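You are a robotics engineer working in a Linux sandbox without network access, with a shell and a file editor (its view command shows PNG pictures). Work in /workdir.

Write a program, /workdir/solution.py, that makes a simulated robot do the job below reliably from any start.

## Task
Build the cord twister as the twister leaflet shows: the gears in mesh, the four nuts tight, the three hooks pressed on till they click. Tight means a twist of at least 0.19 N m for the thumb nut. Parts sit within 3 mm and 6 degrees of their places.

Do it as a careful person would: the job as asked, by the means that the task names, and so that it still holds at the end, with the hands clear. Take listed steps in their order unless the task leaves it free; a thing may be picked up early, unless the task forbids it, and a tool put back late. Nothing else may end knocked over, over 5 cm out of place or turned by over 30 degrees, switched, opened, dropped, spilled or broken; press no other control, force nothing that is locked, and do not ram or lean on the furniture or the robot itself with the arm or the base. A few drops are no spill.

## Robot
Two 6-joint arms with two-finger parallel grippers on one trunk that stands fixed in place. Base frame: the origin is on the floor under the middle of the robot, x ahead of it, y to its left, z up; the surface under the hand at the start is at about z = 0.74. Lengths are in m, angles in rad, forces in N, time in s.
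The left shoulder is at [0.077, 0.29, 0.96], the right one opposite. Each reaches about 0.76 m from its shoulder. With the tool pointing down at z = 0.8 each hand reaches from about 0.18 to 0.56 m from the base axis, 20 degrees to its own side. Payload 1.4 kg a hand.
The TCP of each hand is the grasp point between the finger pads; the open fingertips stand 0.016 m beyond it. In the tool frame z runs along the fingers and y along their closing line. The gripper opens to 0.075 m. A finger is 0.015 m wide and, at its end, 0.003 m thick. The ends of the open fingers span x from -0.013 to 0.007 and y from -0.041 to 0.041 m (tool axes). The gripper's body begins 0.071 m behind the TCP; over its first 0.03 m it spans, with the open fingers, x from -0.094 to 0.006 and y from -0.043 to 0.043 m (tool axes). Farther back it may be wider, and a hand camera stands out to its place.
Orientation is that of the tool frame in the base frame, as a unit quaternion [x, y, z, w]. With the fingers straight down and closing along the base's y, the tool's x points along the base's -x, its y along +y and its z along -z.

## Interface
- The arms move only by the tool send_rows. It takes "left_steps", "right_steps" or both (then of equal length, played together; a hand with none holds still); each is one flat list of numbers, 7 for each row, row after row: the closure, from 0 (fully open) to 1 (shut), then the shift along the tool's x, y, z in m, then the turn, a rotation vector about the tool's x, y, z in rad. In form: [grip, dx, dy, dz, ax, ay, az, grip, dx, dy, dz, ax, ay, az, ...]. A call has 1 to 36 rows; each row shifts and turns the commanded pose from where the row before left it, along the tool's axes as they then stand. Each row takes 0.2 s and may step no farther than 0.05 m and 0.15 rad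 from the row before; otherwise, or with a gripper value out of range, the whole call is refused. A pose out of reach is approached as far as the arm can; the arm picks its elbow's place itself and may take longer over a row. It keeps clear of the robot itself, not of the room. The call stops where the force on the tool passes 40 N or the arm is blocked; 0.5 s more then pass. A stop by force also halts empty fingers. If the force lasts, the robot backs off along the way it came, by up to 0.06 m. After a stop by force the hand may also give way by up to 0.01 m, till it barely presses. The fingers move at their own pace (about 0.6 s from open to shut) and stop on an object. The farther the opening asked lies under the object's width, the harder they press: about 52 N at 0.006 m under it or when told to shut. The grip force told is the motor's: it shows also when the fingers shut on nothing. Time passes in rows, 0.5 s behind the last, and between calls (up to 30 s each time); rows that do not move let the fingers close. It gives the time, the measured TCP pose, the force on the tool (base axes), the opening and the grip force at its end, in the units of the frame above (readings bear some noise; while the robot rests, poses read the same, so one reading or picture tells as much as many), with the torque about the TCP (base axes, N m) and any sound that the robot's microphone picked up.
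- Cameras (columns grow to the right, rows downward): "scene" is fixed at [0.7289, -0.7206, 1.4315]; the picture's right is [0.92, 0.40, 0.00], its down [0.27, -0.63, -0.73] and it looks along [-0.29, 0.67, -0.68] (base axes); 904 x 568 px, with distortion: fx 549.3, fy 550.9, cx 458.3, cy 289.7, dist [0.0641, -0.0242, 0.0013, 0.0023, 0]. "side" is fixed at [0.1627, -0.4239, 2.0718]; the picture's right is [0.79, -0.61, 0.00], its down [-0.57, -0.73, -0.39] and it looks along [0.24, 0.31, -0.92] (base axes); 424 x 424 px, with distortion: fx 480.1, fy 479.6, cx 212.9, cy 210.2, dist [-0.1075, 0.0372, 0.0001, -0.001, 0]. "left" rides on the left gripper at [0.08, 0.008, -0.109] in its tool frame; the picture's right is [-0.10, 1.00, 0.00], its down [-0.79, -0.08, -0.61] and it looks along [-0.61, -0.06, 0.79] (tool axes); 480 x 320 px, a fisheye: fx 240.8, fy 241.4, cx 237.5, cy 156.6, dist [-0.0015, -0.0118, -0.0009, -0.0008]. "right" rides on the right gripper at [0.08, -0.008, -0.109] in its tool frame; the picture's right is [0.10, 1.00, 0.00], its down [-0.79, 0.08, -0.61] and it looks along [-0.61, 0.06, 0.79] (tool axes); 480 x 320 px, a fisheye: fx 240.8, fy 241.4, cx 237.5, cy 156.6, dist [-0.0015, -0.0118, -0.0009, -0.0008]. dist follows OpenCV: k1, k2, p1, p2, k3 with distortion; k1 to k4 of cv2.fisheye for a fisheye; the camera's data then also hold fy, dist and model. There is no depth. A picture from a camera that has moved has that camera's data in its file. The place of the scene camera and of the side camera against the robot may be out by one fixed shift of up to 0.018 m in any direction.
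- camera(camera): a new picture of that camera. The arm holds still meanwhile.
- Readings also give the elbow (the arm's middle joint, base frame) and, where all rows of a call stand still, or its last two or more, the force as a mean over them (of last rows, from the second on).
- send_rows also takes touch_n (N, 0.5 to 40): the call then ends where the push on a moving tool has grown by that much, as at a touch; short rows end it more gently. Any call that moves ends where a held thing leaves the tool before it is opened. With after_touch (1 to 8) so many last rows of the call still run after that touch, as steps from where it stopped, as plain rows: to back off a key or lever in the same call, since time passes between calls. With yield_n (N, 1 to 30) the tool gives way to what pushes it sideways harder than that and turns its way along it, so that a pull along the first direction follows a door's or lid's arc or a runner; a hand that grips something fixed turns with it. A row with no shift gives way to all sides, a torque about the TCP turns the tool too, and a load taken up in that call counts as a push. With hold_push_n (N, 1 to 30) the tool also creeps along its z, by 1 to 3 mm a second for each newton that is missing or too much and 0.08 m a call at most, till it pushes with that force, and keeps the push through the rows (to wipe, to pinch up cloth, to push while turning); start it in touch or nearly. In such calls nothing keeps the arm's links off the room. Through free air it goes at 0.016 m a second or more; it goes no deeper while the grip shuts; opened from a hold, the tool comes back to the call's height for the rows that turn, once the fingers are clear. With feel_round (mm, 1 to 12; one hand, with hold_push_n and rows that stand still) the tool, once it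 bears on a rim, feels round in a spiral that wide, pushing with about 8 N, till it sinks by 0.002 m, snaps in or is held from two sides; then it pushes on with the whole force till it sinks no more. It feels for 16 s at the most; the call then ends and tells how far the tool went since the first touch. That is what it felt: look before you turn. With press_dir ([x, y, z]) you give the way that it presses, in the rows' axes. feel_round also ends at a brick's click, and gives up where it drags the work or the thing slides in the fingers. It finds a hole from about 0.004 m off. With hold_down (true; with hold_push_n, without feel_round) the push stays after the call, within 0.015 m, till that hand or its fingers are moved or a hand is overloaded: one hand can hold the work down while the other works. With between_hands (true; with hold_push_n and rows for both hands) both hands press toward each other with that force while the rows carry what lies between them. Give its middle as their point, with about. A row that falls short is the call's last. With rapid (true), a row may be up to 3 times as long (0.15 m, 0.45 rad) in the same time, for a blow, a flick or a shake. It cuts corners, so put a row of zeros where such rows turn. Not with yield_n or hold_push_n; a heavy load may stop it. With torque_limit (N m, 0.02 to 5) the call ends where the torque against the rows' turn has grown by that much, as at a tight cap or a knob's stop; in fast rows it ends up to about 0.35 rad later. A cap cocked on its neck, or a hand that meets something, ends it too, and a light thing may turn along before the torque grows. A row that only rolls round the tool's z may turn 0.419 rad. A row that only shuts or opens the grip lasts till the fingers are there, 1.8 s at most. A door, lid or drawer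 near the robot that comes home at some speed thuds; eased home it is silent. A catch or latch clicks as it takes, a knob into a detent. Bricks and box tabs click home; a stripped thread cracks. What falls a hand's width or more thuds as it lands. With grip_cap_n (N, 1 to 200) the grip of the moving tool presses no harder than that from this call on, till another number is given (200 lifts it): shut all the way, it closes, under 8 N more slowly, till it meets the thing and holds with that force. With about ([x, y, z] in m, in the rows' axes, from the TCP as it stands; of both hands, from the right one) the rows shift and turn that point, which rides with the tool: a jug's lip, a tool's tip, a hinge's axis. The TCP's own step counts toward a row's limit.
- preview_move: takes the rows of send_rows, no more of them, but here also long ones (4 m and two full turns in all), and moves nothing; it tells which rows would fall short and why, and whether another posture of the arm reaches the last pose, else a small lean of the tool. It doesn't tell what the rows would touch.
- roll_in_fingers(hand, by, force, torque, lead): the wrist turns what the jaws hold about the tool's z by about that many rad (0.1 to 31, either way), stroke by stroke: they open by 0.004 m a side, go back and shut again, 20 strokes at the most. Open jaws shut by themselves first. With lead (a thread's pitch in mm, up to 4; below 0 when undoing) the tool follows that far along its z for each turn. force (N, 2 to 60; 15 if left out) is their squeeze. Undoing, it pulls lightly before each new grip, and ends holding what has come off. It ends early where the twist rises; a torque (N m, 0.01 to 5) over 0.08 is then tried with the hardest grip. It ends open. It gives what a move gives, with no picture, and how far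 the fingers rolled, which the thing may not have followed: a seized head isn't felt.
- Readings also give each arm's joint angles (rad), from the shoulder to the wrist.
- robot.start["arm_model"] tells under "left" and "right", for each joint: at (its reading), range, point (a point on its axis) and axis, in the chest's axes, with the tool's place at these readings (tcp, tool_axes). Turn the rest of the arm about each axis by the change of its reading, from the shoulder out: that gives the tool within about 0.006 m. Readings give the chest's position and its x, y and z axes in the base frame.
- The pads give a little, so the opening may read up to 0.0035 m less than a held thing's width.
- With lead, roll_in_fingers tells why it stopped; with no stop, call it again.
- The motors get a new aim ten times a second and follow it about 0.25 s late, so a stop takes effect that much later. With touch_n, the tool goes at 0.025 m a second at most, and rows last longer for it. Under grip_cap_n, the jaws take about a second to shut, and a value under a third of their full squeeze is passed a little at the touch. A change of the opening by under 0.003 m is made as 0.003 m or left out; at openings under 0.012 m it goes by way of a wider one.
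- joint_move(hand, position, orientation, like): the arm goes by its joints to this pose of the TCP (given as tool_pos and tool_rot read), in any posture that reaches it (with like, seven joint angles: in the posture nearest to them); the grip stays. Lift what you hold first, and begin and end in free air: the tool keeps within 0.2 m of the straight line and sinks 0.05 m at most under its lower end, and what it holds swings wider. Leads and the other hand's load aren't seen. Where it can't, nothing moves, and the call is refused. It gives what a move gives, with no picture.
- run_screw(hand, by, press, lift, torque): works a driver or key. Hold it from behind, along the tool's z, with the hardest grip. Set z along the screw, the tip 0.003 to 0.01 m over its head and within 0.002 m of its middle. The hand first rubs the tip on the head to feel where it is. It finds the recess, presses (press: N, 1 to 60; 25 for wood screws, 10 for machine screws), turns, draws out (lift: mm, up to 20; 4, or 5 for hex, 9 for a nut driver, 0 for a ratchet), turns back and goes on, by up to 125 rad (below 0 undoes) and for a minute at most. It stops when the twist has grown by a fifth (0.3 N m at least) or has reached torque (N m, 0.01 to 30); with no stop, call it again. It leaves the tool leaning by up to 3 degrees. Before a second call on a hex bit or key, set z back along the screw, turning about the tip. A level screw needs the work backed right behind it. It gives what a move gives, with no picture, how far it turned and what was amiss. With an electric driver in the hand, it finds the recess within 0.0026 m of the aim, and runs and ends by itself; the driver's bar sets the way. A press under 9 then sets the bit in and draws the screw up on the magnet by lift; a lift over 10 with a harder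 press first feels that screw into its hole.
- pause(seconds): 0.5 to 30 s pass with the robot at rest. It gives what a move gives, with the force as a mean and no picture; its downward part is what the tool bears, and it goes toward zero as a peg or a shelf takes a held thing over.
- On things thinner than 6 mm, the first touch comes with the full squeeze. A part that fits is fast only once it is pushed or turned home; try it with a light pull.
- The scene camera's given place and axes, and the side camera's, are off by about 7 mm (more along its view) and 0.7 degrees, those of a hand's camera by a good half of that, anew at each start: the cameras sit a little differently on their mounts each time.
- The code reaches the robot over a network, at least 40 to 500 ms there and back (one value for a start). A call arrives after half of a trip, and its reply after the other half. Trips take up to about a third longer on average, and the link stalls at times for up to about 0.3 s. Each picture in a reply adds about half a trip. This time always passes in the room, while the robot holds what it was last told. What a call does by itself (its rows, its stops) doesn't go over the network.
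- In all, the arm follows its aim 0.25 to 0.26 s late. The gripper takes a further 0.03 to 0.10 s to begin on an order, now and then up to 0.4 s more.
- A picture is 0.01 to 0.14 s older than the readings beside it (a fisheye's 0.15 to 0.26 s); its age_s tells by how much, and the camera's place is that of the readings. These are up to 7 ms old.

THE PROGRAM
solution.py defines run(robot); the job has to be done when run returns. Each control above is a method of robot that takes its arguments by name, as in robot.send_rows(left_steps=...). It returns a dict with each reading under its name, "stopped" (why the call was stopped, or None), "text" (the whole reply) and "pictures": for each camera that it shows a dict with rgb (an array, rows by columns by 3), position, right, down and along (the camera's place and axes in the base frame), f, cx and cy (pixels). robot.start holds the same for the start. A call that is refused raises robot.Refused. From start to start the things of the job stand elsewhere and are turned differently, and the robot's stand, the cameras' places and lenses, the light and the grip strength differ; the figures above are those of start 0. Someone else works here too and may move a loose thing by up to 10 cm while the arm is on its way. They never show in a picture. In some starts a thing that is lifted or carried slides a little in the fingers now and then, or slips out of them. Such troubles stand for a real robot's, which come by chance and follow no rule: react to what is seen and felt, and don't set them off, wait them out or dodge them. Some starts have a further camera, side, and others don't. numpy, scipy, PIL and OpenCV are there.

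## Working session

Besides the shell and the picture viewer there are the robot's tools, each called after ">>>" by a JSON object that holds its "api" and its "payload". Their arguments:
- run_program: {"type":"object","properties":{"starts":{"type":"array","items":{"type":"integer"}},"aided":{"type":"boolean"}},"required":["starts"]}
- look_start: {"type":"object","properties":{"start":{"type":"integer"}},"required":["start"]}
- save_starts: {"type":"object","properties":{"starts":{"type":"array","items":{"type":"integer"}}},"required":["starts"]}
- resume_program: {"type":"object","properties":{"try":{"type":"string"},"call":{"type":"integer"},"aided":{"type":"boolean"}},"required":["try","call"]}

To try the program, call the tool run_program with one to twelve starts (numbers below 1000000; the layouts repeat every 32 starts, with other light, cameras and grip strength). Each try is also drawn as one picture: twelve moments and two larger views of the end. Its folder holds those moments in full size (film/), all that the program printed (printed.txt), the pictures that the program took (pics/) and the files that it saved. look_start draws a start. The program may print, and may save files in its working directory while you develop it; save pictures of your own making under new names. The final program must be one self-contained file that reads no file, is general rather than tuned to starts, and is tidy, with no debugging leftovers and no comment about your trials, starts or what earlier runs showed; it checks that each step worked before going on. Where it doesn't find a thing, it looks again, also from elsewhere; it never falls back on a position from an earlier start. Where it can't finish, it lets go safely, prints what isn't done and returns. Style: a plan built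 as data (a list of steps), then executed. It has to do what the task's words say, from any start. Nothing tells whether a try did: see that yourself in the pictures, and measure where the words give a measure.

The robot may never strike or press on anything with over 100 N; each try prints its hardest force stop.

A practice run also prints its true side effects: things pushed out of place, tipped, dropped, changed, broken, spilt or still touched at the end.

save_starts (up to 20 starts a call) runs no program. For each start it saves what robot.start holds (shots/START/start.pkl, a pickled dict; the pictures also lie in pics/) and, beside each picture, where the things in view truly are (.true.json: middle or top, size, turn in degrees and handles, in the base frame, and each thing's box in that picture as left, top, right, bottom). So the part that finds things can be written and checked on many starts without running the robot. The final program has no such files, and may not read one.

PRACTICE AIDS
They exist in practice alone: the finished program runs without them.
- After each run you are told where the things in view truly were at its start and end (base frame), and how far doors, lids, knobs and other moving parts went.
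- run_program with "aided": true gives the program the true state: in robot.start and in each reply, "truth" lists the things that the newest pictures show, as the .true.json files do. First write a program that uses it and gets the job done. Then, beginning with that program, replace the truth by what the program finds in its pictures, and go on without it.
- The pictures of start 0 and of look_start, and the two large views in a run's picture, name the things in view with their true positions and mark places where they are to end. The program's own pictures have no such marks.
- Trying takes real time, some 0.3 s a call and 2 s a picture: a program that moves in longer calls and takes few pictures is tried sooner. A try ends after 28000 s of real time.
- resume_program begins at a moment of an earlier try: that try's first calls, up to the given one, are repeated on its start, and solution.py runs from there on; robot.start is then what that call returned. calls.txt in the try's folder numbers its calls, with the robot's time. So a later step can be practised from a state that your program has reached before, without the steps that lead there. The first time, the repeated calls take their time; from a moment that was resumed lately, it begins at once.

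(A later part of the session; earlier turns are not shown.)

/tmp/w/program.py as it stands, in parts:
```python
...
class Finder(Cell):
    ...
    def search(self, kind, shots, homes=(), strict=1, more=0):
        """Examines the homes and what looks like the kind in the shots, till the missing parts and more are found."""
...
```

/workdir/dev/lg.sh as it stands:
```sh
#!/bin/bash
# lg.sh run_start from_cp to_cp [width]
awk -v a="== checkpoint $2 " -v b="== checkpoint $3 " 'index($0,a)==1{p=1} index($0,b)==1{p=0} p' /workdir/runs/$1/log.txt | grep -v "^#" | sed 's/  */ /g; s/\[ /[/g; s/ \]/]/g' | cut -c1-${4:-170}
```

```bash
cd /workdir && grep -n -B14 -A3 "force on the tool passed" runs/039_start59/log.txt | grep -v "track" | sed 's/  */ /g; s/\[ /[/g; s/ \]/]/g' | cut -c1-210 | head -24; echo; dev/lg.sh 039_start59 3 4 175 | grep -v "^ track" | grep -E "PUSH worth|DO PUSH|IDENT|!!!" | cut -c1-150
```

```text
295- IDENT ov[52, 53] hook at [685. 217. 755.] asked [681. 235. 756.] sc 0.58 tilt 92.0 head -81.0 4.3s TRUE [-3. -7. 2.] tilt 90 yaw 7.0
296- PLAN hook at [723. 68. 759.] spots 0 0.1s -> None
297- PLAN hook at [723. 68. 759.] spots 0 0.1s -> None
298- PLAN spacer at [744. -164. 748.] spots 0 0.1s -> None
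299- PLAN spacer at [744. -164. 748.] spots 0 0.1s -> None
300- PLAN hook at [685. 217. 757.] spots 0 0.0s -> None
301- PLAN hook at [685. 217. 757.] spots 0 0.0s -> None
302- PUSH worth 111.0 hook at [129. 48. -19.] 2s left gap 0.075 tilt 66.0 q [-24. 84. 34. -6. 14. 42.] by [0. 105. 0.] rod None
303- DO PUSH
304-#226 t=517.7 send_rows l 10 p=[751.2 63.3 848.2] F=[-2.4, 1.5, 0.3] T=[-0.02, -0.04, 0.01] w=74.5 g=0.1 
305-#227 camera left
307-#228 t=520.2 send_rows l 8 p=[752.1 64.8 810.] F=[0.9, -0.6, 0.6] T=[0.03, 0.0, -0.03] w=74.5 g=0.1 
308-#229 t=521.5 send_rows l 3 p=[751.8 65. 805.4] F=[1.0, -1.0, 0.7] T=[-0.01, 0.04, 0.05] w=74.5 g=0.0 
309:#230 t=526.0 send_rows l 26 p=[748.7 82.6 841.8] F=[-1.7, -5.4, 2.9] T=[-0.05, 0.46, 0.92] w=74.5 g=0.1 stops so far: 1, the hardest at 41 N | stopped in row 20 (left hand): the force on the tool passed its
310:!!! fetch the parts from behind the base: the left hand was stopped: stopped in row 20 (left hand): the force on the tool passed its limit at 41 N (the readings are from after the stop); the commanded pose 
311-#231 t=528.6 send_rows l 10 p=[750.7 73.8 838.5] F=[-3.8, 1.8, 0.1] T=[0.02, 0.0, 0.04] w=74.5 g=0.1 stops so far: 1, the hardest at 41 N
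312-#232 camera right
313- INSPECT ov55 sc 0.57 sh 0.95 moved [-0.1 -0. 0.2]mm [-0. -0.2 0.]deg at [47.2 -0.1 59.9] tilt 44.8 TRUE [-8. -1. 0.] tilt 44 yaw -42.0

 PUSH worth 1.0 spacer at [151. -66. -30.] 1s None
 PUSH worth 467.0 spacer at [151. -66. -30.] 1s right gap 0.0065 tilt 57.0 q [16. 82. 39. 6. 4. 85.] by [-0. -120. 0.] rod 64.0
 DO PUSH
 IDENT ov[47, 48] spacer at [744. -164. 748.] asked [746. -167. 754.] sc 0.68 tilt 89.0 head 169.0 2.4s TRUE [-10. -5. 0.] tilt 90 yaw -102.0
 PUSH worth 100.0 hook at [113. 192. -21.] 1s left gap 0 tilt 51.0 q [1. 78. 44. 8. -26. -62.] by [-91. 52. 0.] rod None
 DO PUSH
 IDENT ov[50, 51] hook at [610. 237. 746.] asked [615. 264. 756.] sc 0.10 tilt 175.0 head -7.0 4.5s TRUE [72. -27. 11.] tilt 90 yaw 7.0
 IDENT ov[52, 53] hook at [685. 217. 755.] asked [681. 235. 756.] sc 0.58 tilt 92.0 head -81.0 4.3s TRUE [-3. -7. 2.] tilt 90 yaw 7.0
 PUSH worth 111.0 hook at [129. 48. -19.] 2s left gap 0.075 tilt 66.0 q [-24. 84. 34. -6. 14. 42.] by [0. 105. 0.] rod None
 DO PUSH
!!! fetch the parts from behind the base: the left hand was stopped: stopped in row 20 (left hand): the force on the tool passed its limit at 41 N (th
 IDENT ov[56, 57] hook at [721. 69. 759.] asked [723. 68. 748.] sc 0.59 tilt 55.0 head 179.0 6.3s TRUE [-6. -5. 0.] tilt 54 yaw 145.0
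 IDENT ov[58, 59] drive gear at [465. -260. 769.] asked [460. -260. 778.] sc 0.67 tilt 54.0 head -0.0 5.0s TRUE [-7. -1. 2.] tilt 54 yaw 0.0
 PUSH worth 135.0 spacer at [148. -184. -30.] 1s right gap 0 tilt 51.0 q [15. 78. 46. 9. 7. -74.] by [23. -87. 0.] rod None
 DO PUSH
 IDENT ov[67, 68] spacer at [773. -250. 750.] asked [767. -251. 754.] sc 0.00 tilt 85.0 head 121.0 2.3s TRUE [-32. 47. -2.] tilt 90 yaw -108.0
 IDENT ov[69, 70] spacer at [750. -199. 748.] asked [734. -194. 754.] sc 0.78 tilt 90.0 head 163.0 2.7s TRUE [-9. -4. 0.] tilt 90 yaw -108.0
 PUSH worth 86.0 hook at [92. 198. -21.] 1s left gap 0.075 tilt 51.0 q [-0. 73. 47. 9. -25. -63.] by [-78. 45. 0.] rod None
 DO PUSH
 IDENT ov[72, 73] hook at [597. 247. 772.] asked [607. 262. 756.] sc 0.10 tilt 5.0 head 163.0 5.1s TRUE [60. -12. -3.] tilt 0 yaw 160.0
 IDENT ov[74, 75] hook at [662. 240. 765.] asked [665. 241. 756.] sc 0.59 tilt 1.0 head -26.0 5.3s TRUE [-5. -5. 4.] tilt 0 yaw 160.0
 PUSH worth 97.0 hook at [127. 50. -19.] 1s left gap 0.075 tilt 60.0 q [-21. 82. 33. 2. -11. 66.] by [19. 72. 0.] rod None
 DO PUSH
 IDENT ov[77, 78] hook at [722. 133. 752.] asked [740. 142. 748.] sc 0.68 tilt 86.0 head -137.0 4.8s TRUE [-5. -7. -1.] tilt 84 yaw -47.0
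 PUSH worth 71.0 spacer at [154. -218. -30.] 1s right gap 0 tilt 51.0 q [11. 83. 36. 15. 7. -63.] by [-0. -90. 0.] rod None
 DO PUSH
 IDENT ov[80, 81] spacer at [744. -285. 749.] asked [750. -289. 754.] sc 0.00 tilt 97.0 head 172.0 2.1s TRUE [-2. 62. -1.] tilt 90 yaw -135.0
 IDENT ov[82, 83] spacer at [752. -224. 747.] asked [750. -228. 754.] sc 0.84 tilt 92.0 head -44.0 2.2s TRUE [-10. 1. 1.] tilt 90 yaw -135.0
 PUSH worth 137.0 hook at [128. 114. -29.] 2s left gap 0.075 tilt 51.0 q [-19. 79. 36. 13. 11. 26.] by [16. 58. 0.] rod None
 DO PUSH
 IDENT ov[85, 86] hook at [730. 171. 746.] asked [737. 191. 748.] sc 0.68 tilt 91.0 head -90.0 4.9s TRUE [-4. -8. 3.] tilt 90 yaw 0.0
 PUSH worth 83.0 spacer at [156. -244. -30.] 1s right gap 0 tilt 57.0 q [5. 84. 33. 13. 21. -35.] by [-0. -75. 0.] rod None
 DO PUSH
 IDENT ov[88, 89] spacer at [744. -264. 748.] asked [752. -299. 754.] sc 0.83 tilt 90.0 head -49.0 2.1s TRUE [-12. -3. 0.] tilt 90 yaw 40.0
 PUSH worth 93.0 hook at [136. 151. -29.] 2s left gap 0 tilt 42.0 q [-11. 78. 36. 20. -1. -48.] by [0. 90. 0.] rod None
 DO PUSH
!!! fetch the parts from behind the base: the left hand finds no free way
 PUSH worth 77.0 hook at [136. 151. -29.] 2s left gap 0 tilt 39.0 q [-14. 75. 42. 23. -14. 76.] by [16. 58. 0.] rod None
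 DO PUSH
 IDENT ov[91, 92] hook at [746. 182. 748.] asked [745. 229. 748.] sc 0.73 tilt 90.0 head -90.0 4.6s TRUE [-5. -8. 0.] tilt 90 yaw -179.0
 PUSH worth 152.0 spacer at [147. -284. -30.] 0s right gap 0 tilt 51.0 q [6. 81. 38. 15. 7. -51.] by [-23. -87. 0.] rod None
 DO PUSH
 IDENT ov[94, 95] spacer at [720. -340. 753.] asked [721. -351. 754.] sc 0.00 tilt 89.0 head -108.0 2.1s TRUE [4. 34. -5.] tilt 90 yaw -14.0
 IDENT ov[96, 97] spacer at [733. -307. 749.] asked [729. -318. 754.] sc 0.74 tilt 95.0 head 73.0 2.5s TRUE [-9. 1. -1.] tilt 90 yaw -14.0
 PUSH worth 277.0 hook at [152. 162. -30.] 0s left gap 0.075 tilt 57.0 q [-16. 82. 36. 2. 4. 69.] by [0. 120. 0.] rod None
 DO PUSH
 IDENT ov[99, 100] hook at [736. 269. 748.] asked [746. 302. 748.] sc 0.37 tilt 79.0 head 0.0 4.8s TRUE [1. -10. 1.] tilt 92 yaw 82.0
 IDENT ov[101, 102, 103] hook at [738. 266. 746.] asked [736. 269. 748.] sc 0.62 tilt 95.0 head 4.0 6.9s TRUE [-1. -7. 3.] tilt 92 yaw 82.0
 PUSH worth 132.0 spacer at [136. -326. -30.] 1s right gap 0.075 tilt 57.0 q [-1. 80. 39. 8. 1. 63.] by [-74. -74. 0.] rod None
 DO PUSH
 IDENT ov[105, 106] spacer at [661. -373. 755.] asked [659. -381. 754.] sc 0.00 tilt 91.0 head -49.0 2.3s TRUE [54. 35. -7.] tilt 90 yaw 169.0
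 IDENT ov[107, 108] spacer at [724. -339. 747.] asked [713. -349. 754.] sc 0.82 tilt 90.0 head 80.0 2.6s TRUE [-9. 1. 1.] tilt 90 yaw 169.0
 PUSH worth 124.0 spacer at [127. -359. -30.] 1s right gap 0 tilt 51.0 q [-5. 80. 42. 11. 2. 62.] by [-85. -85. 0.] rod None
 DO PUSH
 IDENT ov[110, 111] spacer at [658. -400. 748.] asked [639. -424. 754.] sc 0.86 tilt 94.0 head 71.0 2.1s TRUE [-10. -0. -0.] tilt 90 yaw 163.0
 PUSH worth 84.0 spacer at [60. -419. -30.] 1s right gap 0 tilt 45.0 q [-15. 70. 63. 8. 12. 75.] by [-116. -31. 0.] rod None
 DO PUSH
 IDENT ov[113, 114] spacer at [555. -412. 747.] asked [542. -431. 754.] sc 0.82 tilt 90.0 head 71.0 2.0s TRUE [-8. 3. 1.] tilt 90 yaw 161.0
```

```bash
cd /workdir && grep -n -B32 -A3 "force on the tool passed" runs/039_start56/log.txt | grep -v "track" | sed 's/  */ /g; s/\[ /[/g; s/ \]/]/g' | cut -c1-150 | head -36; grep -E "^== checkpoint (1[0-9]e|2[0-9]e?)" runs/034_start{32,42,44}/log.txt | tail -3; for s in 32 42 44 45 46 49; do grep "^#" runs/034_start$s/log.txt | grep -o "t=[0-9.]*" | tail -1; done
```

```text
182-#159 camera left
183- INSPECT ov35 sc 0.63 sh 0.95 moved [-0. -0.1 -0.4]mm [0. -0.3 -0.3]deg at [19.2 -0.1 40.1] tilt 0.1 TRUE [-3. 3. 1.] tilt 1 yaw -42.0
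184-#160 t=336.9 send_rows l 15 p=[587.3 62. 848.7] F=[0.6, -0.5, -0.3] T=[0.01, 0.0, 0.0] w=53.0 g=47.5 
185-#161 camera left
186- INSPECT ov36 sc 0.63 sh 0.95 moved [0. 0. -0.]mm [0. 0.1 -0.]deg at [19.2 -0.1 40.1] tilt 0.6 TRUE [-3. 3. -1.] tilt 1 yaw -44.0
187- SIGHT [0.3 1.6 -0.1]mm [-0.2 -0.3 0.1]deg [0.2 0.1 0.2]
188-#162 t=338.4 send_rows l 3 p=[589.1 61.5 848.] F=[1.6, -1.2, 0.3] T=[0.01, 0.0, 0.0] w=53.0 g=48.0 
189- LINED [-0.6 -1.2 45.2]mm [0.1 0.3 -0.2]deg
190-#163 t=339.6 send_rows l 3 p=[590.7 61.2 846.9] F=[-0.2, -0.1, 0.1] T=[0.01, 0.04, 0.0] w=53.0 g=48.1 
191-#164 t=340.7 send_rows l 3 p=[588.2 62.6 842.1] F=[3.0, -1.7, -0.5] T=[-0.01, 0.01, -0.03] w=53.0 g=47.9 
192-#165 t=341.9 send_rows l 3 p=[589.6 62.6 840.9] F=[-1.3, -0.1, -0.1] T=[0.0, 0.0, 0.02] w=53.0 g=48.2 
193-#166 t=343.1 send_rows l 3 p=[589.2 61.7 839.3] F=[-0.3, 0.5, 0.4] T=[0.02, 0.02, 0.01] w=53.0 g=48.4 
194-#167 t=344.2 send_rows l 3 p=[588.5 62.7 835.7] F=[1.5, -0.1, -0.6] T=[0.01, 0.04, 0.0] w=53.0 g=48.1 
195-#168 t=345.4 send_rows l 3 p=[589.4 63.4 833.7] F=[0.3, -1.2, 0.6] T=[-0.01, -0.01, -0.02] w=53.0 g=47.7 
196-#169 t=346.6 send_rows l 3 p=[589.7 63.8 831.2] F=[0.0, 0.0, -0.4] T=[-0.04, -0.06, 0.03] w=53.0 g=47.8 
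197- TAP drive gear IN free [-0.3 -1.2 1.1] [-0.1 0.1 -0.1] end [0.1 1.1 -7.1] tilt 30
198- ENTER True [0.1 1.1 -5.6]mm [0. 0.2 -0.1]deg F [0. 0. -0.4]
199-#170 t=347.9 send_rows l 4 p=[589.5 63.6 825.] F=[0.0, -0.6, 0.0] T=[-0.02, 0.04, 0.0] w=53.0 g=48.1 
200-#171 t=349.3 send_rows l 4 p=[589.5 64. 821.7] F=[-2.1, -0.3, 7.0] T=[0.02, 0.07, -0.01] w=53.0 g=48.2 
201- JIGGLE 1.0
202-#172 t=353.1 send_rows l 16 p=[589.6 63.8 821.6] F=[-1.7, -0.8, 8.0] T=[0.01, 0.07, 0.02] w=53.0 g=47.8 
203-#173 t=354.4 send_rows l 4 p=[589.3 63.8 820.2] F=[-3.0, 0.1, 14.3] T=[0.02, 0.13, 0.02] w=53.0 g=47.8 
204-#174 t=355.8 send_rows l 4 p=[591.7 63.5 818.3] F=[-5.4, 1.3, 17.5] T=[0.05, 0.16, -0.02] w=53.0 g=47.9 
205- JIGGLE 1.7
206-#175 t=359.6 send_rows l 16 p=[592.6 63.1 817.9] F=[-6.7, 0.4, 18.2] T=[0.04, 0.08, 0.01] w=53.0 g=48.1 
207-#176 t=360.9 send_rows l 4 p=[593.1 63.3 816.7] F=[-9.0, 0.9, 24.5] T=[0.05, 0.11, 0.01] w=53.0 g=47.2 
208-#177 t=362.3 send_rows l 4 p=[592.9 63.7 812.2] F=[-10.8, 1.7, 27.7] T=[0.0, 0.06, 0.01] w=53.0 g=47.9 
209-#178 t=363.6 send_rows l 4 p=[591.2 64.3 806.8] F=[-13.6, 3.4, 31.6] T=[0.02, 0.09, 0.0] w=52.8 g=48.1 
210- JIGGLE 2.5
211-#179 t=367.4 send_rows l 16 p=[591.4 64.3 807.] F=[-12.9, 2.3, 31.4] T=[0.04, 0.04, 0.03] w=52.8 g=48.1 
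212-#180 t=368.6 send_rows l 3 p=[591.7 64.1 806.6] F=[-14.8, 4.1, 32.6] T=[0.01, 0.05, 0.0] w=52.8 g=47.3 
213-#181 t=369.8 send_rows l 3 p=[592.3 64.2 805.8] F=[-14.0, 2.9, 35.6] T=[-0.01, 0.07, 0.07] w=52.8 g=47.9 
214:#182 t=370.6 send_rows l 3 p=[595.5 62.6 818.4] F=[-4.7, 0.6, 12.5] T=[-0.05, -0.11, 0.04] w=52.8 g=46.9 stops so far: 1, the hardest at 41 N | st
215:!!! set the drive gear in: the left hand was stopped: stopped in row 2 (left hand): the force on the tool passed its limit at 41 N (the readings a
216-#183 t=372.6 send_rows l 7 p=[589.4 62.8 835.7] F=[0.0, -0.4, -0.5] T=[-0.01, -0.05, -0.01] w=52.8 g=48.1 stops so far: 1, the hardest at 41 N
217-#184 camera left
runs/034_start44/log.txt:== checkpoint 21 call 1090 press hook 2 on real 2539 cpu 142 MB 511
runs/034_start44/log.txt:== checkpoint 22 call 1125 press hook 3 on real 2594 cpu 144 MB 511
runs/034_start44/log.txt:== checkpoint 23e call 1455
t=2248.6
t=2280.4
t=2718.2
t=2178.1
t=2286.8
t=2533.8
```

```bash
cd /workdir && cat > dev/t88.py <<'E'
import re,glob
for f in sorted(glob.glob('/workdir/runs/03[45689]_start*/log.txt')):
    L=open(f).read().split('\n')
    for i,l in enumerate(L):
        if l.startswith('!!!') and ('held thing' in l or 'slipped' in l):
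            prev=[x for x in L[:i] if x.startswith('#') and ' p=' in x];p=[re.search(r'p=\[(.*?)\]',x)[1].split() for x in prev[-2:]];t=re.search(r't=(\S+)',prev[-1])[1]
            grip=[x for x in prev if "grip_cap_n': 200" in x][-1];tg=float(re.search(r't=(\S+)',grip)[1])
            ids=[x for x in L[i:i+400] if 'IDENT' in x][:8];good=[re.search(r'at \[(.*?)\].*sc (\S+) tilt (\S+)',x).groups() for x in ids];good=[g for g in good if float(g[1])>.45][:1]
            print(f.split('/')[-2],l[4:24],f'held {float(t)-tg:.0f}s',[int(float(v)) for v in p[0]],'->',[int(float(v)) for v in p[1]],'found',good)
E
python dev/t88.py
```

```text
034_start39 mesh small gear 1: t held 2s [462, 288, 823] -> [461, 288, 857] found [('466. 288. 800.', '0.74', '0.0')]
034_start39 set nut 3 on: the ri held 4s [357, -254, 794] -> [465, -97, 889] found [('473. -79. 759.', '0.73', '60.0')]
034_start42 press hook 2 on: the held 7s [526, 262, 801] -> [355, -42, 785] found [('373. -51. 758.', '0.48', '91.0')]
034_start44 set nut 1 on: the le held 5s [379, 124, 802] -> [429, 101, 867] found [('316.  -2. 755.', '0.85', '2.0')]
035_start40 tighten nut 4: the l held 178s [485, 57, 838] -> [499, 67, 839] found [('390. -80. 758.', '0.57', '91.0')]
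035_start44 set nut 1 on: the le held 4s [381, 131, 804] -> [444, 105, 865] found [('414. 108. 759.', '0.67', '158.0')]
036_start43 set the drive gear i held 47s [619, 409, 797] -> [619, 409, 800] found [('646. 408. 771.', '0.55', '55.0')]
036_start43 slide spacer 2 on: t held 5s [361, -42, 807] -> [603, 19, 881] found [('539. -19. 765.', '0.87', '1.0')]
036_start47 mesh small gear 3: t held 5s [442, 289, 863] -> [557, 140, 927] found [('548. 236. 764.', '0.61', '86.0')]
036_start51 mesh small gear 1: t held 2s [564, 285, 827] -> [563, 285, 860] found [('562. 289. 797.', '0.80', '0.0')]
039_start38 set nut 1 on: the le held 5s [318, 60, 793] -> [436, 55, 880] found [('413.  48. 753.', '0.56', '38.0')]
039_start54 set nut 2 on: the ri held 4s [318, -78, 802] -> [420, -43, 896] found [('326. -92. 755.', '0.79', '179.0')]
039_start54 set nut 4 on: the le held 4s [318, 9, 792] -> [337, -4, 883] found [('305. -18. 754.', '0.78', '5.0')]
039_start54 set nut 4 on: the ri held 4s [298, -6, 802] -> [320, -10, 855] found [('310. -13. 754.', '0.86', '5.0')]
039_start55 set nut 1 on: the le held 2s [403, -44, 769] -> [403, -44, 802] found [('400. -38. 757.', '0.80', '4.0')]
039_start59 slide spacer 3 on: t held 2s [432, -368, 754] -> [433, -369, 789] found [(' 443. -373.  755.', '0.92', '180.0')]
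```

```bash
cd /workdir && cat src/j_find.py; cat dev/ed.py
```

```text
# ---------------------------------------------------------------- finding parts

CELL = 2 * MM
BENCH = np.array([(-244, -470), (240, 470)]) * MM


def tones(rgb):
    """Brightness (as a logarithm), yellowness and redness of colours."""
    red, green, blue = np.moveaxis(rgb, -1, 0)
    total = red + green + blue + 25
    return np.stack([np.log(total), (green - blue) / total, (red - green) / total], -1)


def blurred(image, sigma):
    return cv2.GaussianBlur(np.asarray(image, np.float32), (0, 0), sigma / CELL)


def bench_level(base, points):
    """The height of the mat or the table under the points."""
    local = apply(inverse(base.frame), points)[..., :2]
    return np.where(((local > MAT.low[:2]) & (local < MAT.high[:2])).all(-1), MAT_LEVEL, TABLE_LEVEL)


class Chart:
    """The bench as seen from above, merged from several shots, at a height over it.

    Its layers tell how much detail, darkness, yellow and red each cell has beyond the bench around it.
    """

    def __init__(self, base, shots, screens, height):
        x, y = np.meshgrid(*[np.arange(low, high, CELL) for low, high in BENCH.T], indexing="ij")
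        self.points = apply(base.frame, np.dstack([x, y, 0 * x]).reshape(-1, 3)).reshape(x.shape + (3,))
        self.points[..., 2] = bench_level(base, self.points) + height
        coarse = self.points[1::3, 1::3]
        total, self.weight = np.zeros(x.shape + (4,)), np.zeros(x.shape)
        for shot in shots:
            rays = coarse.reshape(-1, 3) - shot.eye
            behind = shot.eye + rays * (1 - height / rays[:, 2:])
            seen = shot.shows(behind, screens, grown=3 * MM) & (apply(inverse(base.frame), behind)[:, 0] > TABLE.low[0])
            seen = cv2.resize(np.float32(seen).reshape(coarse.shape[:2]), x.shape[::-1]) > 0.5
            if seen.any():
                rays = self.points - shot.eye
                weight = seen * np.clip(blurred(seen, 4 * MM) * 2.5 - 1.2, 0, 1) * rays[..., 2] ** 2 / (rays * rays).sum(-1) ** 2.5
                total += weight[..., None] * self.measure(tones(shot.sample(shot.pixels(self.points))), seen)
                self.weight += weight
        self.layer = dict(zip(("detail", "dark", "yellow", "red"), np.moveaxis(total, -1, 0) / (self.weight + 3)))

    @staticmethod
    def measure(tone, seen):
        def mean(values, sigma):
            return blurred(values * seen[..., None], sigma) / (blurred(seen, sigma)[..., None] + 0.02)

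        smooth = mean(tone, 3 * MM)
        across, down = np.gradient(tone[..., 0])
        xx, xy, yy = np.moveaxis(mean(np.dstack([across * across, across * down, down * down]), 5 * MM), -1, 0)
        detail = np.sqrt(np.maximum((xx + yy) / 2 - np.hypot((xx - yy) / 2, xy), 0))
        dark = mean(tone, 30 * MM)[..., 0] - smooth[..., 0]
        return np.dstack([detail, dark, smooth[..., 1:] - np.median(tone[seen][:, 1:], 0)])

    def places(self, kind):
        """Places that look like a part of the kind, the likeliest first."""
        layer, (size, least) = self.layer[kind.colour], LOOKS[kind.colour]
        if kind is LID:
            layer, size, least = np.minimum(layer, 0.1), 40 * MM, 0.04
        plain = np.clip(1.5 - np.hypot(self.layer["yellow"], self.layer["red"]) / 0.1, 0, 1)
        layer = blurred(layer * (plain if kind.colour in ("dark", "detail") else 1), size)
        top = cv2.dilate(layer, cv2.getStructuringElement(cv2.MORPH_ELLIPSE, (2 * int(20 * MM / CELL) + 1,) * 2))
        cells = np.argwhere((layer >= top) & (layer > least))
        return [self.points[cell] for cell in sorted(map(tuple, cells), key=lambda cell: -layer[cell])]

    def cloth(self):
        """The blue-green cloth as a body, if it is on the chart."""
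        teal = cv2.erode(np.uint8(self.layer["red"] < -0.1), np.ones((7, 7), np.uint8))
        count, labels, stats, _ = cv2.connectedComponentsWithStats(teal)
        if count < 2 or stats[1:, 4].max() < 100:
            return []
        rim = self.points[labels == 1 + stats[1:, 4].argmax()][:, :2] / MM
        return [Body(Shape(hulls=[[(x, y, z) for x, y in rim[ConvexHull(rim).vertices] for z in (0, 55)]]),
                     pose(place=TABLE_LEVEL * UP))]


# For each layer of the chart: the size of a part's mark on it, and the least height of that mark.
LOOKS = {"red": (12 * MM, 0.06), "yellow": (4 * MM, 0.07), "dark": (4 * MM, 0.3), "detail": (5 * MM, 0.03)}


def find_leaflet(base, shots):
    """The leaflet's body, from the step in brightness along its foot and its sides."""
    slope = unit(LEAFLET.corners[0][1] - LEAFLET.corners[0][0])
    foot = np.outer(np.linspace(-0.15, 0.15, 16), [0, 1, 0])
    sides = np.vstack([np.outer(np.linspace(0.02, 0.12, 6), slope) + [0, y, 0] for y in (-0.212, 0.212)])

    def best(frames, edge, inward):
        total = 0
        for shot in shots:
            points = apply(frames, np.vstack([edge + 7 * MM * inward, edge - 7 * MM * inward])).reshape(-1, 3)
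            light = tones(shot.sample(shot.pixels(points).reshape(len(frames), -1, 2)))[..., 0].reshape(len(frames), 2, -1)
            seen = shot.shows(points).reshape(light.shape).all(1)
            total = total + (np.clip(light[:, 0] - light[:, 1], -0.4, 0.4) * seen).sum(1)
        return frames[total.argmax()]

    ahead, yaw = grid(np.arange(-34, 50, 3) * MM, np.radians(np.arange(-10, 11, 2)))
    frame = best(base.frame @ pose(about("z", yaw), LEAFLET_PLACE + np.outer(ahead, [1, 0, 0])), foot, slope)
    along = frame @ pose(place=np.outer(np.arange(-60, 61, 3) * MM, [0, 1, 0]))
    return Body(LEAFLET, best(along, sides, -np.sign(sides) * [0, 1, 0]))


def attitudes(tilt, fineness=22):
    """Rotations that give a part's axis the tilt (in degrees), with headings all round."""
    count = 1 + int(fineness * abs(np.sin(tilt * DEG)))
    return about("z", np.arange(count) * 2 * np.pi / count) @ about("y", tilt * DEG)


def colour_fits(kind, shot, body):
    """Whether the picture has the kind's colour where the body is."""
    inner = apply(body.frame, 0.3 * body.shape.middle + 0.7 * body.shape.skin)
    around = body.middle + ring_marks(0, 0, 0, body.shape.radius + 8 * MM, 4 * MM)[:, :3]
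    light, yellow, red = np.moveaxis(tones(shot.sample(shot.pixels(inner)))
                                     - np.median(tones(shot.sample(shot.pixels(around))), 0), -1, 0)
    share = {"red": red > 0.1, "yellow": (yellow > 0.05) & (red < 2 * yellow), "dark": light < -0.5,
             "detail": (np.hypot(yellow, red) < 0.1) & (light > -0.9)}[kind.colour].mean()
    return share > 0.4


def sheen(shot, hook):
    """By how much the brightness of the hook's barrel changes more round it than along it, as that of bare metal does."""
    facing = heading(apply(inverse(hook.frame), shot.eye))
    angle, z = np.meshgrid(facing + np.arcsin(np.linspace(-0.8, 0.8, 11)), np.linspace(3, 14, 6))
    points = apply(hook.frame, np.dstack([8.7 * np.cos(angle), 8.7 * np.sin(angle), z]) * MM)
    light = tones(shot.sample(shot.pixels(points)))[..., 0]
    profile = np.median(light, 0)
    return np.median(abs(np.diff(profile))) - abs(light - profile).mean()


def follow(kind, body, shots, others):
    """The body after matching it in the shots, which may disagree a little, and how well it fits them."""
    for shot in shots + shots:
        body = track(Body(body.shape, body.frame, body.doubt + spread(3 * MM, 1 * DEG)), shot, others)[0]
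    body = Body(body.shape, body.frame, spread(3 * MM, 0.5 * DEG))
    bodies, scores, shares = map(np.array, zip(*[track(body, shot, others) for shot in shots]))
    if kind is STRAND_HOOK and body.frame[2, 2] < 0.99:
        scores += 2.5 * np.clip(max(map(sheen, shots, bodies)) - 0.035, -0.04, 0.02)
    core = apply(body.frame, kind.core)[None]
    solids = [other for other in others if isinstance(other, Part) or other.shape in (RACK, STOPS)]
    clashes = any(solid.distance(core)[0] < 4.5 * MM for solid in solids)
    likely = not clashes and any(colour_fits(kind, shot, body) for shot in shots)
    return body, likely * scores @ shares / max(shares.sum(), 0.55 * len(shots))


def likeliest(fits, shots, others):
    """Of pairs of a body and how well it fits the shots, the best; the more of it is in view, the better."""
    return max(fits, key=lambda fit: fit[1] * sum(len(shot.outline(fit[0], others)[0]) for shot in shots) ** 0.25)


def red_outlines(place, level, shots, others):
    """Frames of the drive gear on the level whose outline is most like the red patch near the place."""
    frames = [[laid_on(DRIVE_GEAR, axes, np.r_[place[:2], level]) for axes in attitudes(tilt, 60)]
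              for tilt in DRIVE.tilts + DRIVE.leans]
    views = []
    for shot in shots:
        across = about("z", heading(place - shot.eye))[:, 1]
        offsets = np.stack(grid(*[np.arange(-54, 55, 3) * MM] * 2), -1)
        points = place + offsets @ [across, np.cross(across, unit(place - shot.eye))]
        points = points[shot.shows(points, [body for body in others if body.shape is not MAT])]
        red = tones(shot.sample(shot.pixels(points)))[:, 2] > 0.24 if len(points) else []
        if np.sum(red) > 10:
            views.append((shot, 2 * points - shot.eye, red))

    def covering(frame):
        overlap, shifts = 0, [np.zeros(3)] * (not views)
        for shot, behind, red in views:
            shifts.append(np.zeros(3))
            for _ in range(3):
                covered = Body(DRIVE_DISC, shifted(frame, shifts[-1])).hides(shot.eye, behind)
                if covered.any():
                    seen, due = shot.on_level(shot.pixels([behind[red].mean(0), behind[covered].mean(0)]), place[2])
                    shifts[-1] = shifts[-1] + seen - due
            overlap += (red & covered).sum() / (red | covered).sum()
        return overlap, shifted(frame, np.mean(shifts, 0))

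    peaks = []
    for ring in frames:
        found = [covering(frame) for frame in ring]
        peaks += [found[k] for k in range(len(ring)) if found[k][0] >= max(found[k - 1][0], found[k + 1 - len(ring)][0])]
    return [frame for _, frame in sorted(peaks, key=lambda peak: -peak[0])[:5]]


def identify(kind, place, level, shots, others):
    """The pose of a part of the kind that rests on the level near the place, and how well it fits the shots."""
    shape = kind.shape
    doubt = spread(np.array([1, 1, 0.3]) * np.clip(0.3 * shape.radius, 6 * MM, 12 * MM), 7 * DEG)
    others = [b for b in others if b.distance(place[None], 0.15)[0] < 0.15]

    def rough(frame):
        return sum(shot.slide(Body(shape, frame, doubt), others)[1] for shot in shots)

    def tried(frame, flaw, count):
        fits = [follow(kind, Body(shape, twisted, doubt), shots, others)
                for twisted in sorted(frame @ twists, key=rough, reverse=True)[:count]]
        return [(body, score - flaw) for body, score in fits]

    steps = {0: 1, 1: 60 if kind is LID else 8}.get(kind.teeth, 3)
    twists = pose(about("z", np.arange(steps) * 2 * np.pi / max(kind.teeth, 1) / steps))
    if kind is DRIVE:
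        fits = [found for frame in red_outlines(place, level, shots, others) for found in tried(frame, -0.06, 2)]
        return likeliest(fits, shots, others)
    guesses = []
    for tilt in kind.tilts + kind.leans:
        frames = [laid_on(shape, axes, np.r_[place[:2], level]) for axes in attitudes(tilt)]
        if kind is STRAND_HOOK:
            frames += [shifted(frame, (place - apply(frame, kind.core)) * [1, 1, 0]) for frame in frames]
        flaw = 0.04 * (tilt in kind.leans)
        scores = np.array([rough(frame) for frame in frames]) - 2 * flaw
        guesses += [(score + (score == scores.max() and not flaw), frame, flaw) for score, frame in zip(scores, frames)]
    guesses = sorted(guesses, key=lambda guess: -guess[0])[:10]
    fits = [found for _, frame, flaw in guesses for found in tried(frame, flaw, max(1, 6 // len(guesses)))]
    best = likeliest(fits, shots, others)[0].frame
    if not kind.meshes:
        fits += tried(best, 0, 2) + tried(best @ pose(FLIPPED, 2 * kind.core), 0, 3)
    return likeliest(fits, shots, others)
import sys
def sub(f,old,new):
    p='/workdir/src/'+[x for x in __import__('os').listdir('/workdir/src') if x.startswith(f)][0] if '.' not in f else '/workdir/'+f
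    s=open(p).read()
    if s.count(old)!=1: print('!!! FAILED',f,s.count(old),old[:70]);return
    open(p,'w').write(s.replace(old,new))
def cut(f,start,end,new):
    p='/workdir/src/'+[x for x in __import__('os').listdir('/workdir/src') if x.startswith(f)][0] if '.' not in f else '/workdir/'+f
    s=open(p).read()
    if s.count(start)!=1: print('!!! FAILED',f,s.count(start),start[:70]);return
    i=s.index(start);j=s.index(end,i+1) if end else len(s)
    open(p,'w').write(s[:i]+new+s[j:])
```

```bash
cd /workdir && mkdir -p bak/10 && cp -r src bak/10/ && cp dev/h.py bak/10/ && wc -l src/*.py && cat src/a_head.py src/b_arm.py
```

```text
   120 src/a_head.py
    61 src/b_arm.py
   122 src/c_shape.py
    64 src/d_parts.py
   197 src/e_vision.py
   288 src/f_hand.py
    80 src/g_space.py
    76 src/h_calibrate.py
   223 src/i_grasp.py
   220 src/j_find.py
   171 src/k_cell.py
   115 src/l_finder.py
   171 src/m_handle.py
   184 src/n_push.py
   364 src/o_build.py
    43 src/z_plan.py
  2499 total
"""Builds the cord twister with two arms, guided by the hand cameras."""
import copy
import functools
import itertools

import cv2
import numpy as np
from scipy.linalg import block_diag
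from scipy.ndimage import map_coordinates
from scipy.spatial import ConvexHull
from scipy.spatial.transform import Rotation

MM = 0.001
DEG = np.pi / 180
UP = np.array([0.0, 0.0, 1.0])


class Trouble(Exception):
    """A step did not work out; the message says what was seen or felt."""


# ---------------------------------------------------------------- poses

def unit(v):
    v = np.asarray(v, float)
    return v / (np.linalg.norm(v, axis=-1, keepdims=True) + 1e-12)


def wrap(angle, period=2 * np.pi):
    return (angle + period / 2) % period - period / 2


def turn(vector):
    """Rotation matrices of rotation vectors."""
    vector = np.array(vector, float)
    if vector.ndim == 1:
        return cv2.Rodrigues(vector)[0]
    return Rotation.from_rotvec(vector.reshape(-1, 3)).as_matrix().reshape(vector.shape + (3,))


def turn_vector(matrix):
    return Rotation.from_matrix(matrix[..., :3, :3]).as_rotvec()


def about(axis, angle):
    return turn(np.multiply.outer(angle, np.eye(3)["xyz".index(axis)]))


def pose(rotation=np.eye(3), place=(0, 0, 0)):
    rotation, place = np.asarray(rotation, float), np.asarray(place, float)
    result = np.zeros(np.broadcast_shapes(rotation.shape[:-2], place.shape[:-1]) + (4, 4))
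    result[..., :3, :3], result[..., :3, 3], result[..., 3, 3] = rotation, place, 1
    return result


def inverse(frame):
    back = np.swapaxes(frame[..., :3, :3], -1, -2)
    return pose(back, -(back @ frame[..., :3, 3:])[..., 0])


def apply(frame, points):
    moved = np.asarray(points, float) @ np.swapaxes(frame[..., :3, :3], -1, -2)
    return moved + (frame[..., None, :3, 3] if frame.ndim > 2 and np.ndim(points) > 1 else frame[..., :3, 3])


def shifted(frame, shift):
    return pose(frame[..., :3, :3], frame[..., :3, 3] + shift)


def nudged(frame, step):
    """The frame shifted by step[:3] and turned about its origin by step[3:], in its parent's axes."""
    step = np.asarray(step, float)
    return pose(turn(step[..., 3:]) @ frame[..., :3, :3], frame[..., :3, 3] + step[..., :3])


def difference(frame, other):
    """The step that nudges other into frame."""
    spin = turn_vector(frame[..., :3, :3] @ np.swapaxes(other[..., :3, :3], -1, -2))
    return np.concatenate([frame[..., :3, 3] - other[..., :3, 3], spin], -1)


def swung(frame, centre, vector):
    """The frame turned about the point centre."""
    rotation = turn(vector)
    return pose(rotation, centre - rotation @ centre) @ frame


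def heading(vector):
    return np.arctan2(vector[..., 1], vector[..., 0])


def tool_axes(yaw, tilt):
    """Fingers down, then tipped by tilt toward the heading yaw; the closing line stays level."""
    return about("z", yaw) @ about("y", np.pi - np.asarray(tilt))


def align(source, target):
    """The least rotation vector that takes the direction source to target."""
    axis = np.cross(unit(source), unit(target))
    return unit(axis) * np.arctan2(np.linalg.norm(axis), unit(source) @ unit(target))


def spread(place, spin):
    """Covariance of a pose from its standard deviations."""
    return np.diag(np.r_[np.broadcast_to(place, 3), np.broadcast_to(spin, 3)] ** 2.0)


def spin_doubt(frame, angle):
    """Covariance of a pose that may be turned about its own z."""
    return block_diag(np.zeros((3, 3)), np.outer(frame[:3, 2], frame[:3, 2]) * angle ** 2)


def jacobian(function, x, h=1e-6):
    value = function(x)
    return value, np.stack([(function(x + h * e) - value) / h for e in np.eye(len(x))], -1)


def grid(*axes):
    return [a.ravel() for a in np.meshgrid(*axes, indexing="ij")]


# ---------------------------------------------------------------- arm

class Arm:
    """Closed-form kinematics. Joints: heading, shoulder, elbow, wrist pitch, wrist sway, roll."""

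    def __init__(self, model, chest):
        used = [0, 1, 3, 4, 5, 6]
        at, limits = np.array(model["at"])[used], np.array(model["range"])[used] + [0.05, -0.05]
        point = np.array(model["point"])[used] + chest
        axes = Rotation.from_matrix(np.array(model["tool_axes"]).T).as_matrix()
        self.start = pose(axes, np.array(model["tcp"]) + chest)
        self.root = np.r_[point[0, :2], point[1, 2]]
        self.stand_off = np.linalg.norm(point[1] - self.root)
        self.upper, self.fore = np.linalg.norm(point[2:4] - point[1:3], axis=1)
        self.crook = at[2] - np.linalg.norm(align(point[2] - point[1], point[3] - point[2]))
        sway_axis = unit(np.array(model["axis"])[used][4])
        wrist = point[4] + sway_axis * ((point[3] - point[4]) @ sway_axis)
        self.neck = np.linalg.norm(wrist - point[3])
        self.reach = axes.T @ (self.start[:3, 3] - wrist) * [1, 0, 1]
        self.low = np.r_[-2.0, limits[1, 0], self.crook + 0.31, limits[3, 0], limits[4, 0] - np.pi / 2, limits[5, 0]]
        self.high = np.r_[2.0, limits[1:4, 1], limits[4, 1] - np.pi / 2, limits[5, 1]]

    @staticmethod
    def _plane(angle):
        out = np.stack([np.cos(angle), np.sin(angle), 0 * angle], -1)
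        return out, np.cross(UP, out), lambda a: np.sin(a)[..., None] * out + np.cos(a)[..., None] * UP

    def forward(self, joints):
        head, shoulder, elbow, pitch, sway, roll = np.moveaxis(np.asarray(joints, float), -1, 0)
        out, side, lean = self._plane(head)
        total = shoulder + elbow + pitch
        wrist = (self.root + self.stand_off * out + self.upper * lean(shoulder)
                 + self.fore * lean(shoulder + elbow - self.crook) + self.neck * lean(total))
        z = np.cos(sway)[..., None] * lean(total) + np.sin(sway)[..., None] * side
        level = lean(total + np.pi / 2)
        x = np.cos(roll)[..., None] * level + np.sin(roll)[..., None] * np.cross(z, level)
        axes = np.stack([x, np.cross(z, x), z], -1)
        return pose(axes, wrist + axes @ self.reach)

    def joints(self, frame):
        x, z = frame[..., :3, 0], frame[..., :3, 2]
        wrist = frame[..., :3, 3] - frame[..., :3, :3] @ self.reach - self.root
        head = heading(wrist)
        out, side, lean = self._plane(head)
        total = np.arctan2((z * out).sum(-1), z[..., 2]) % (2 * np.pi)
        sway = np.arcsin(np.clip((z * side).sum(-1), -1, 1))
        level = lean(total + np.pi / 2)
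        roll = np.arctan2((x * np.cross(z, level)).sum(-1), (x * level).sum(-1))
        link = wrist - self.stand_off * out - self.neck * lean(total)
        cosine = ((link ** 2).sum(-1) - self.upper ** 2 - self.fore ** 2) / (2 * self.upper * self.fore)
        bend = np.arccos(np.clip(cosine, -1, 1))
        shoulder = (np.arctan2((link * out).sum(-1), link[..., 2])
                    - np.arctan2(self.fore * np.sin(bend), self.upper + self.fore * np.cos(bend)))
        elbow = bend + self.crook
        return np.stack([head, shoulder, elbow, total - shoulder - elbow, sway, roll], -1)

    def margin(self, joints):
        """How far the nearest joint is from its end; below zero out of reach."""
        return np.minimum(joints - self.low, self.high - joints).min(-1)
```

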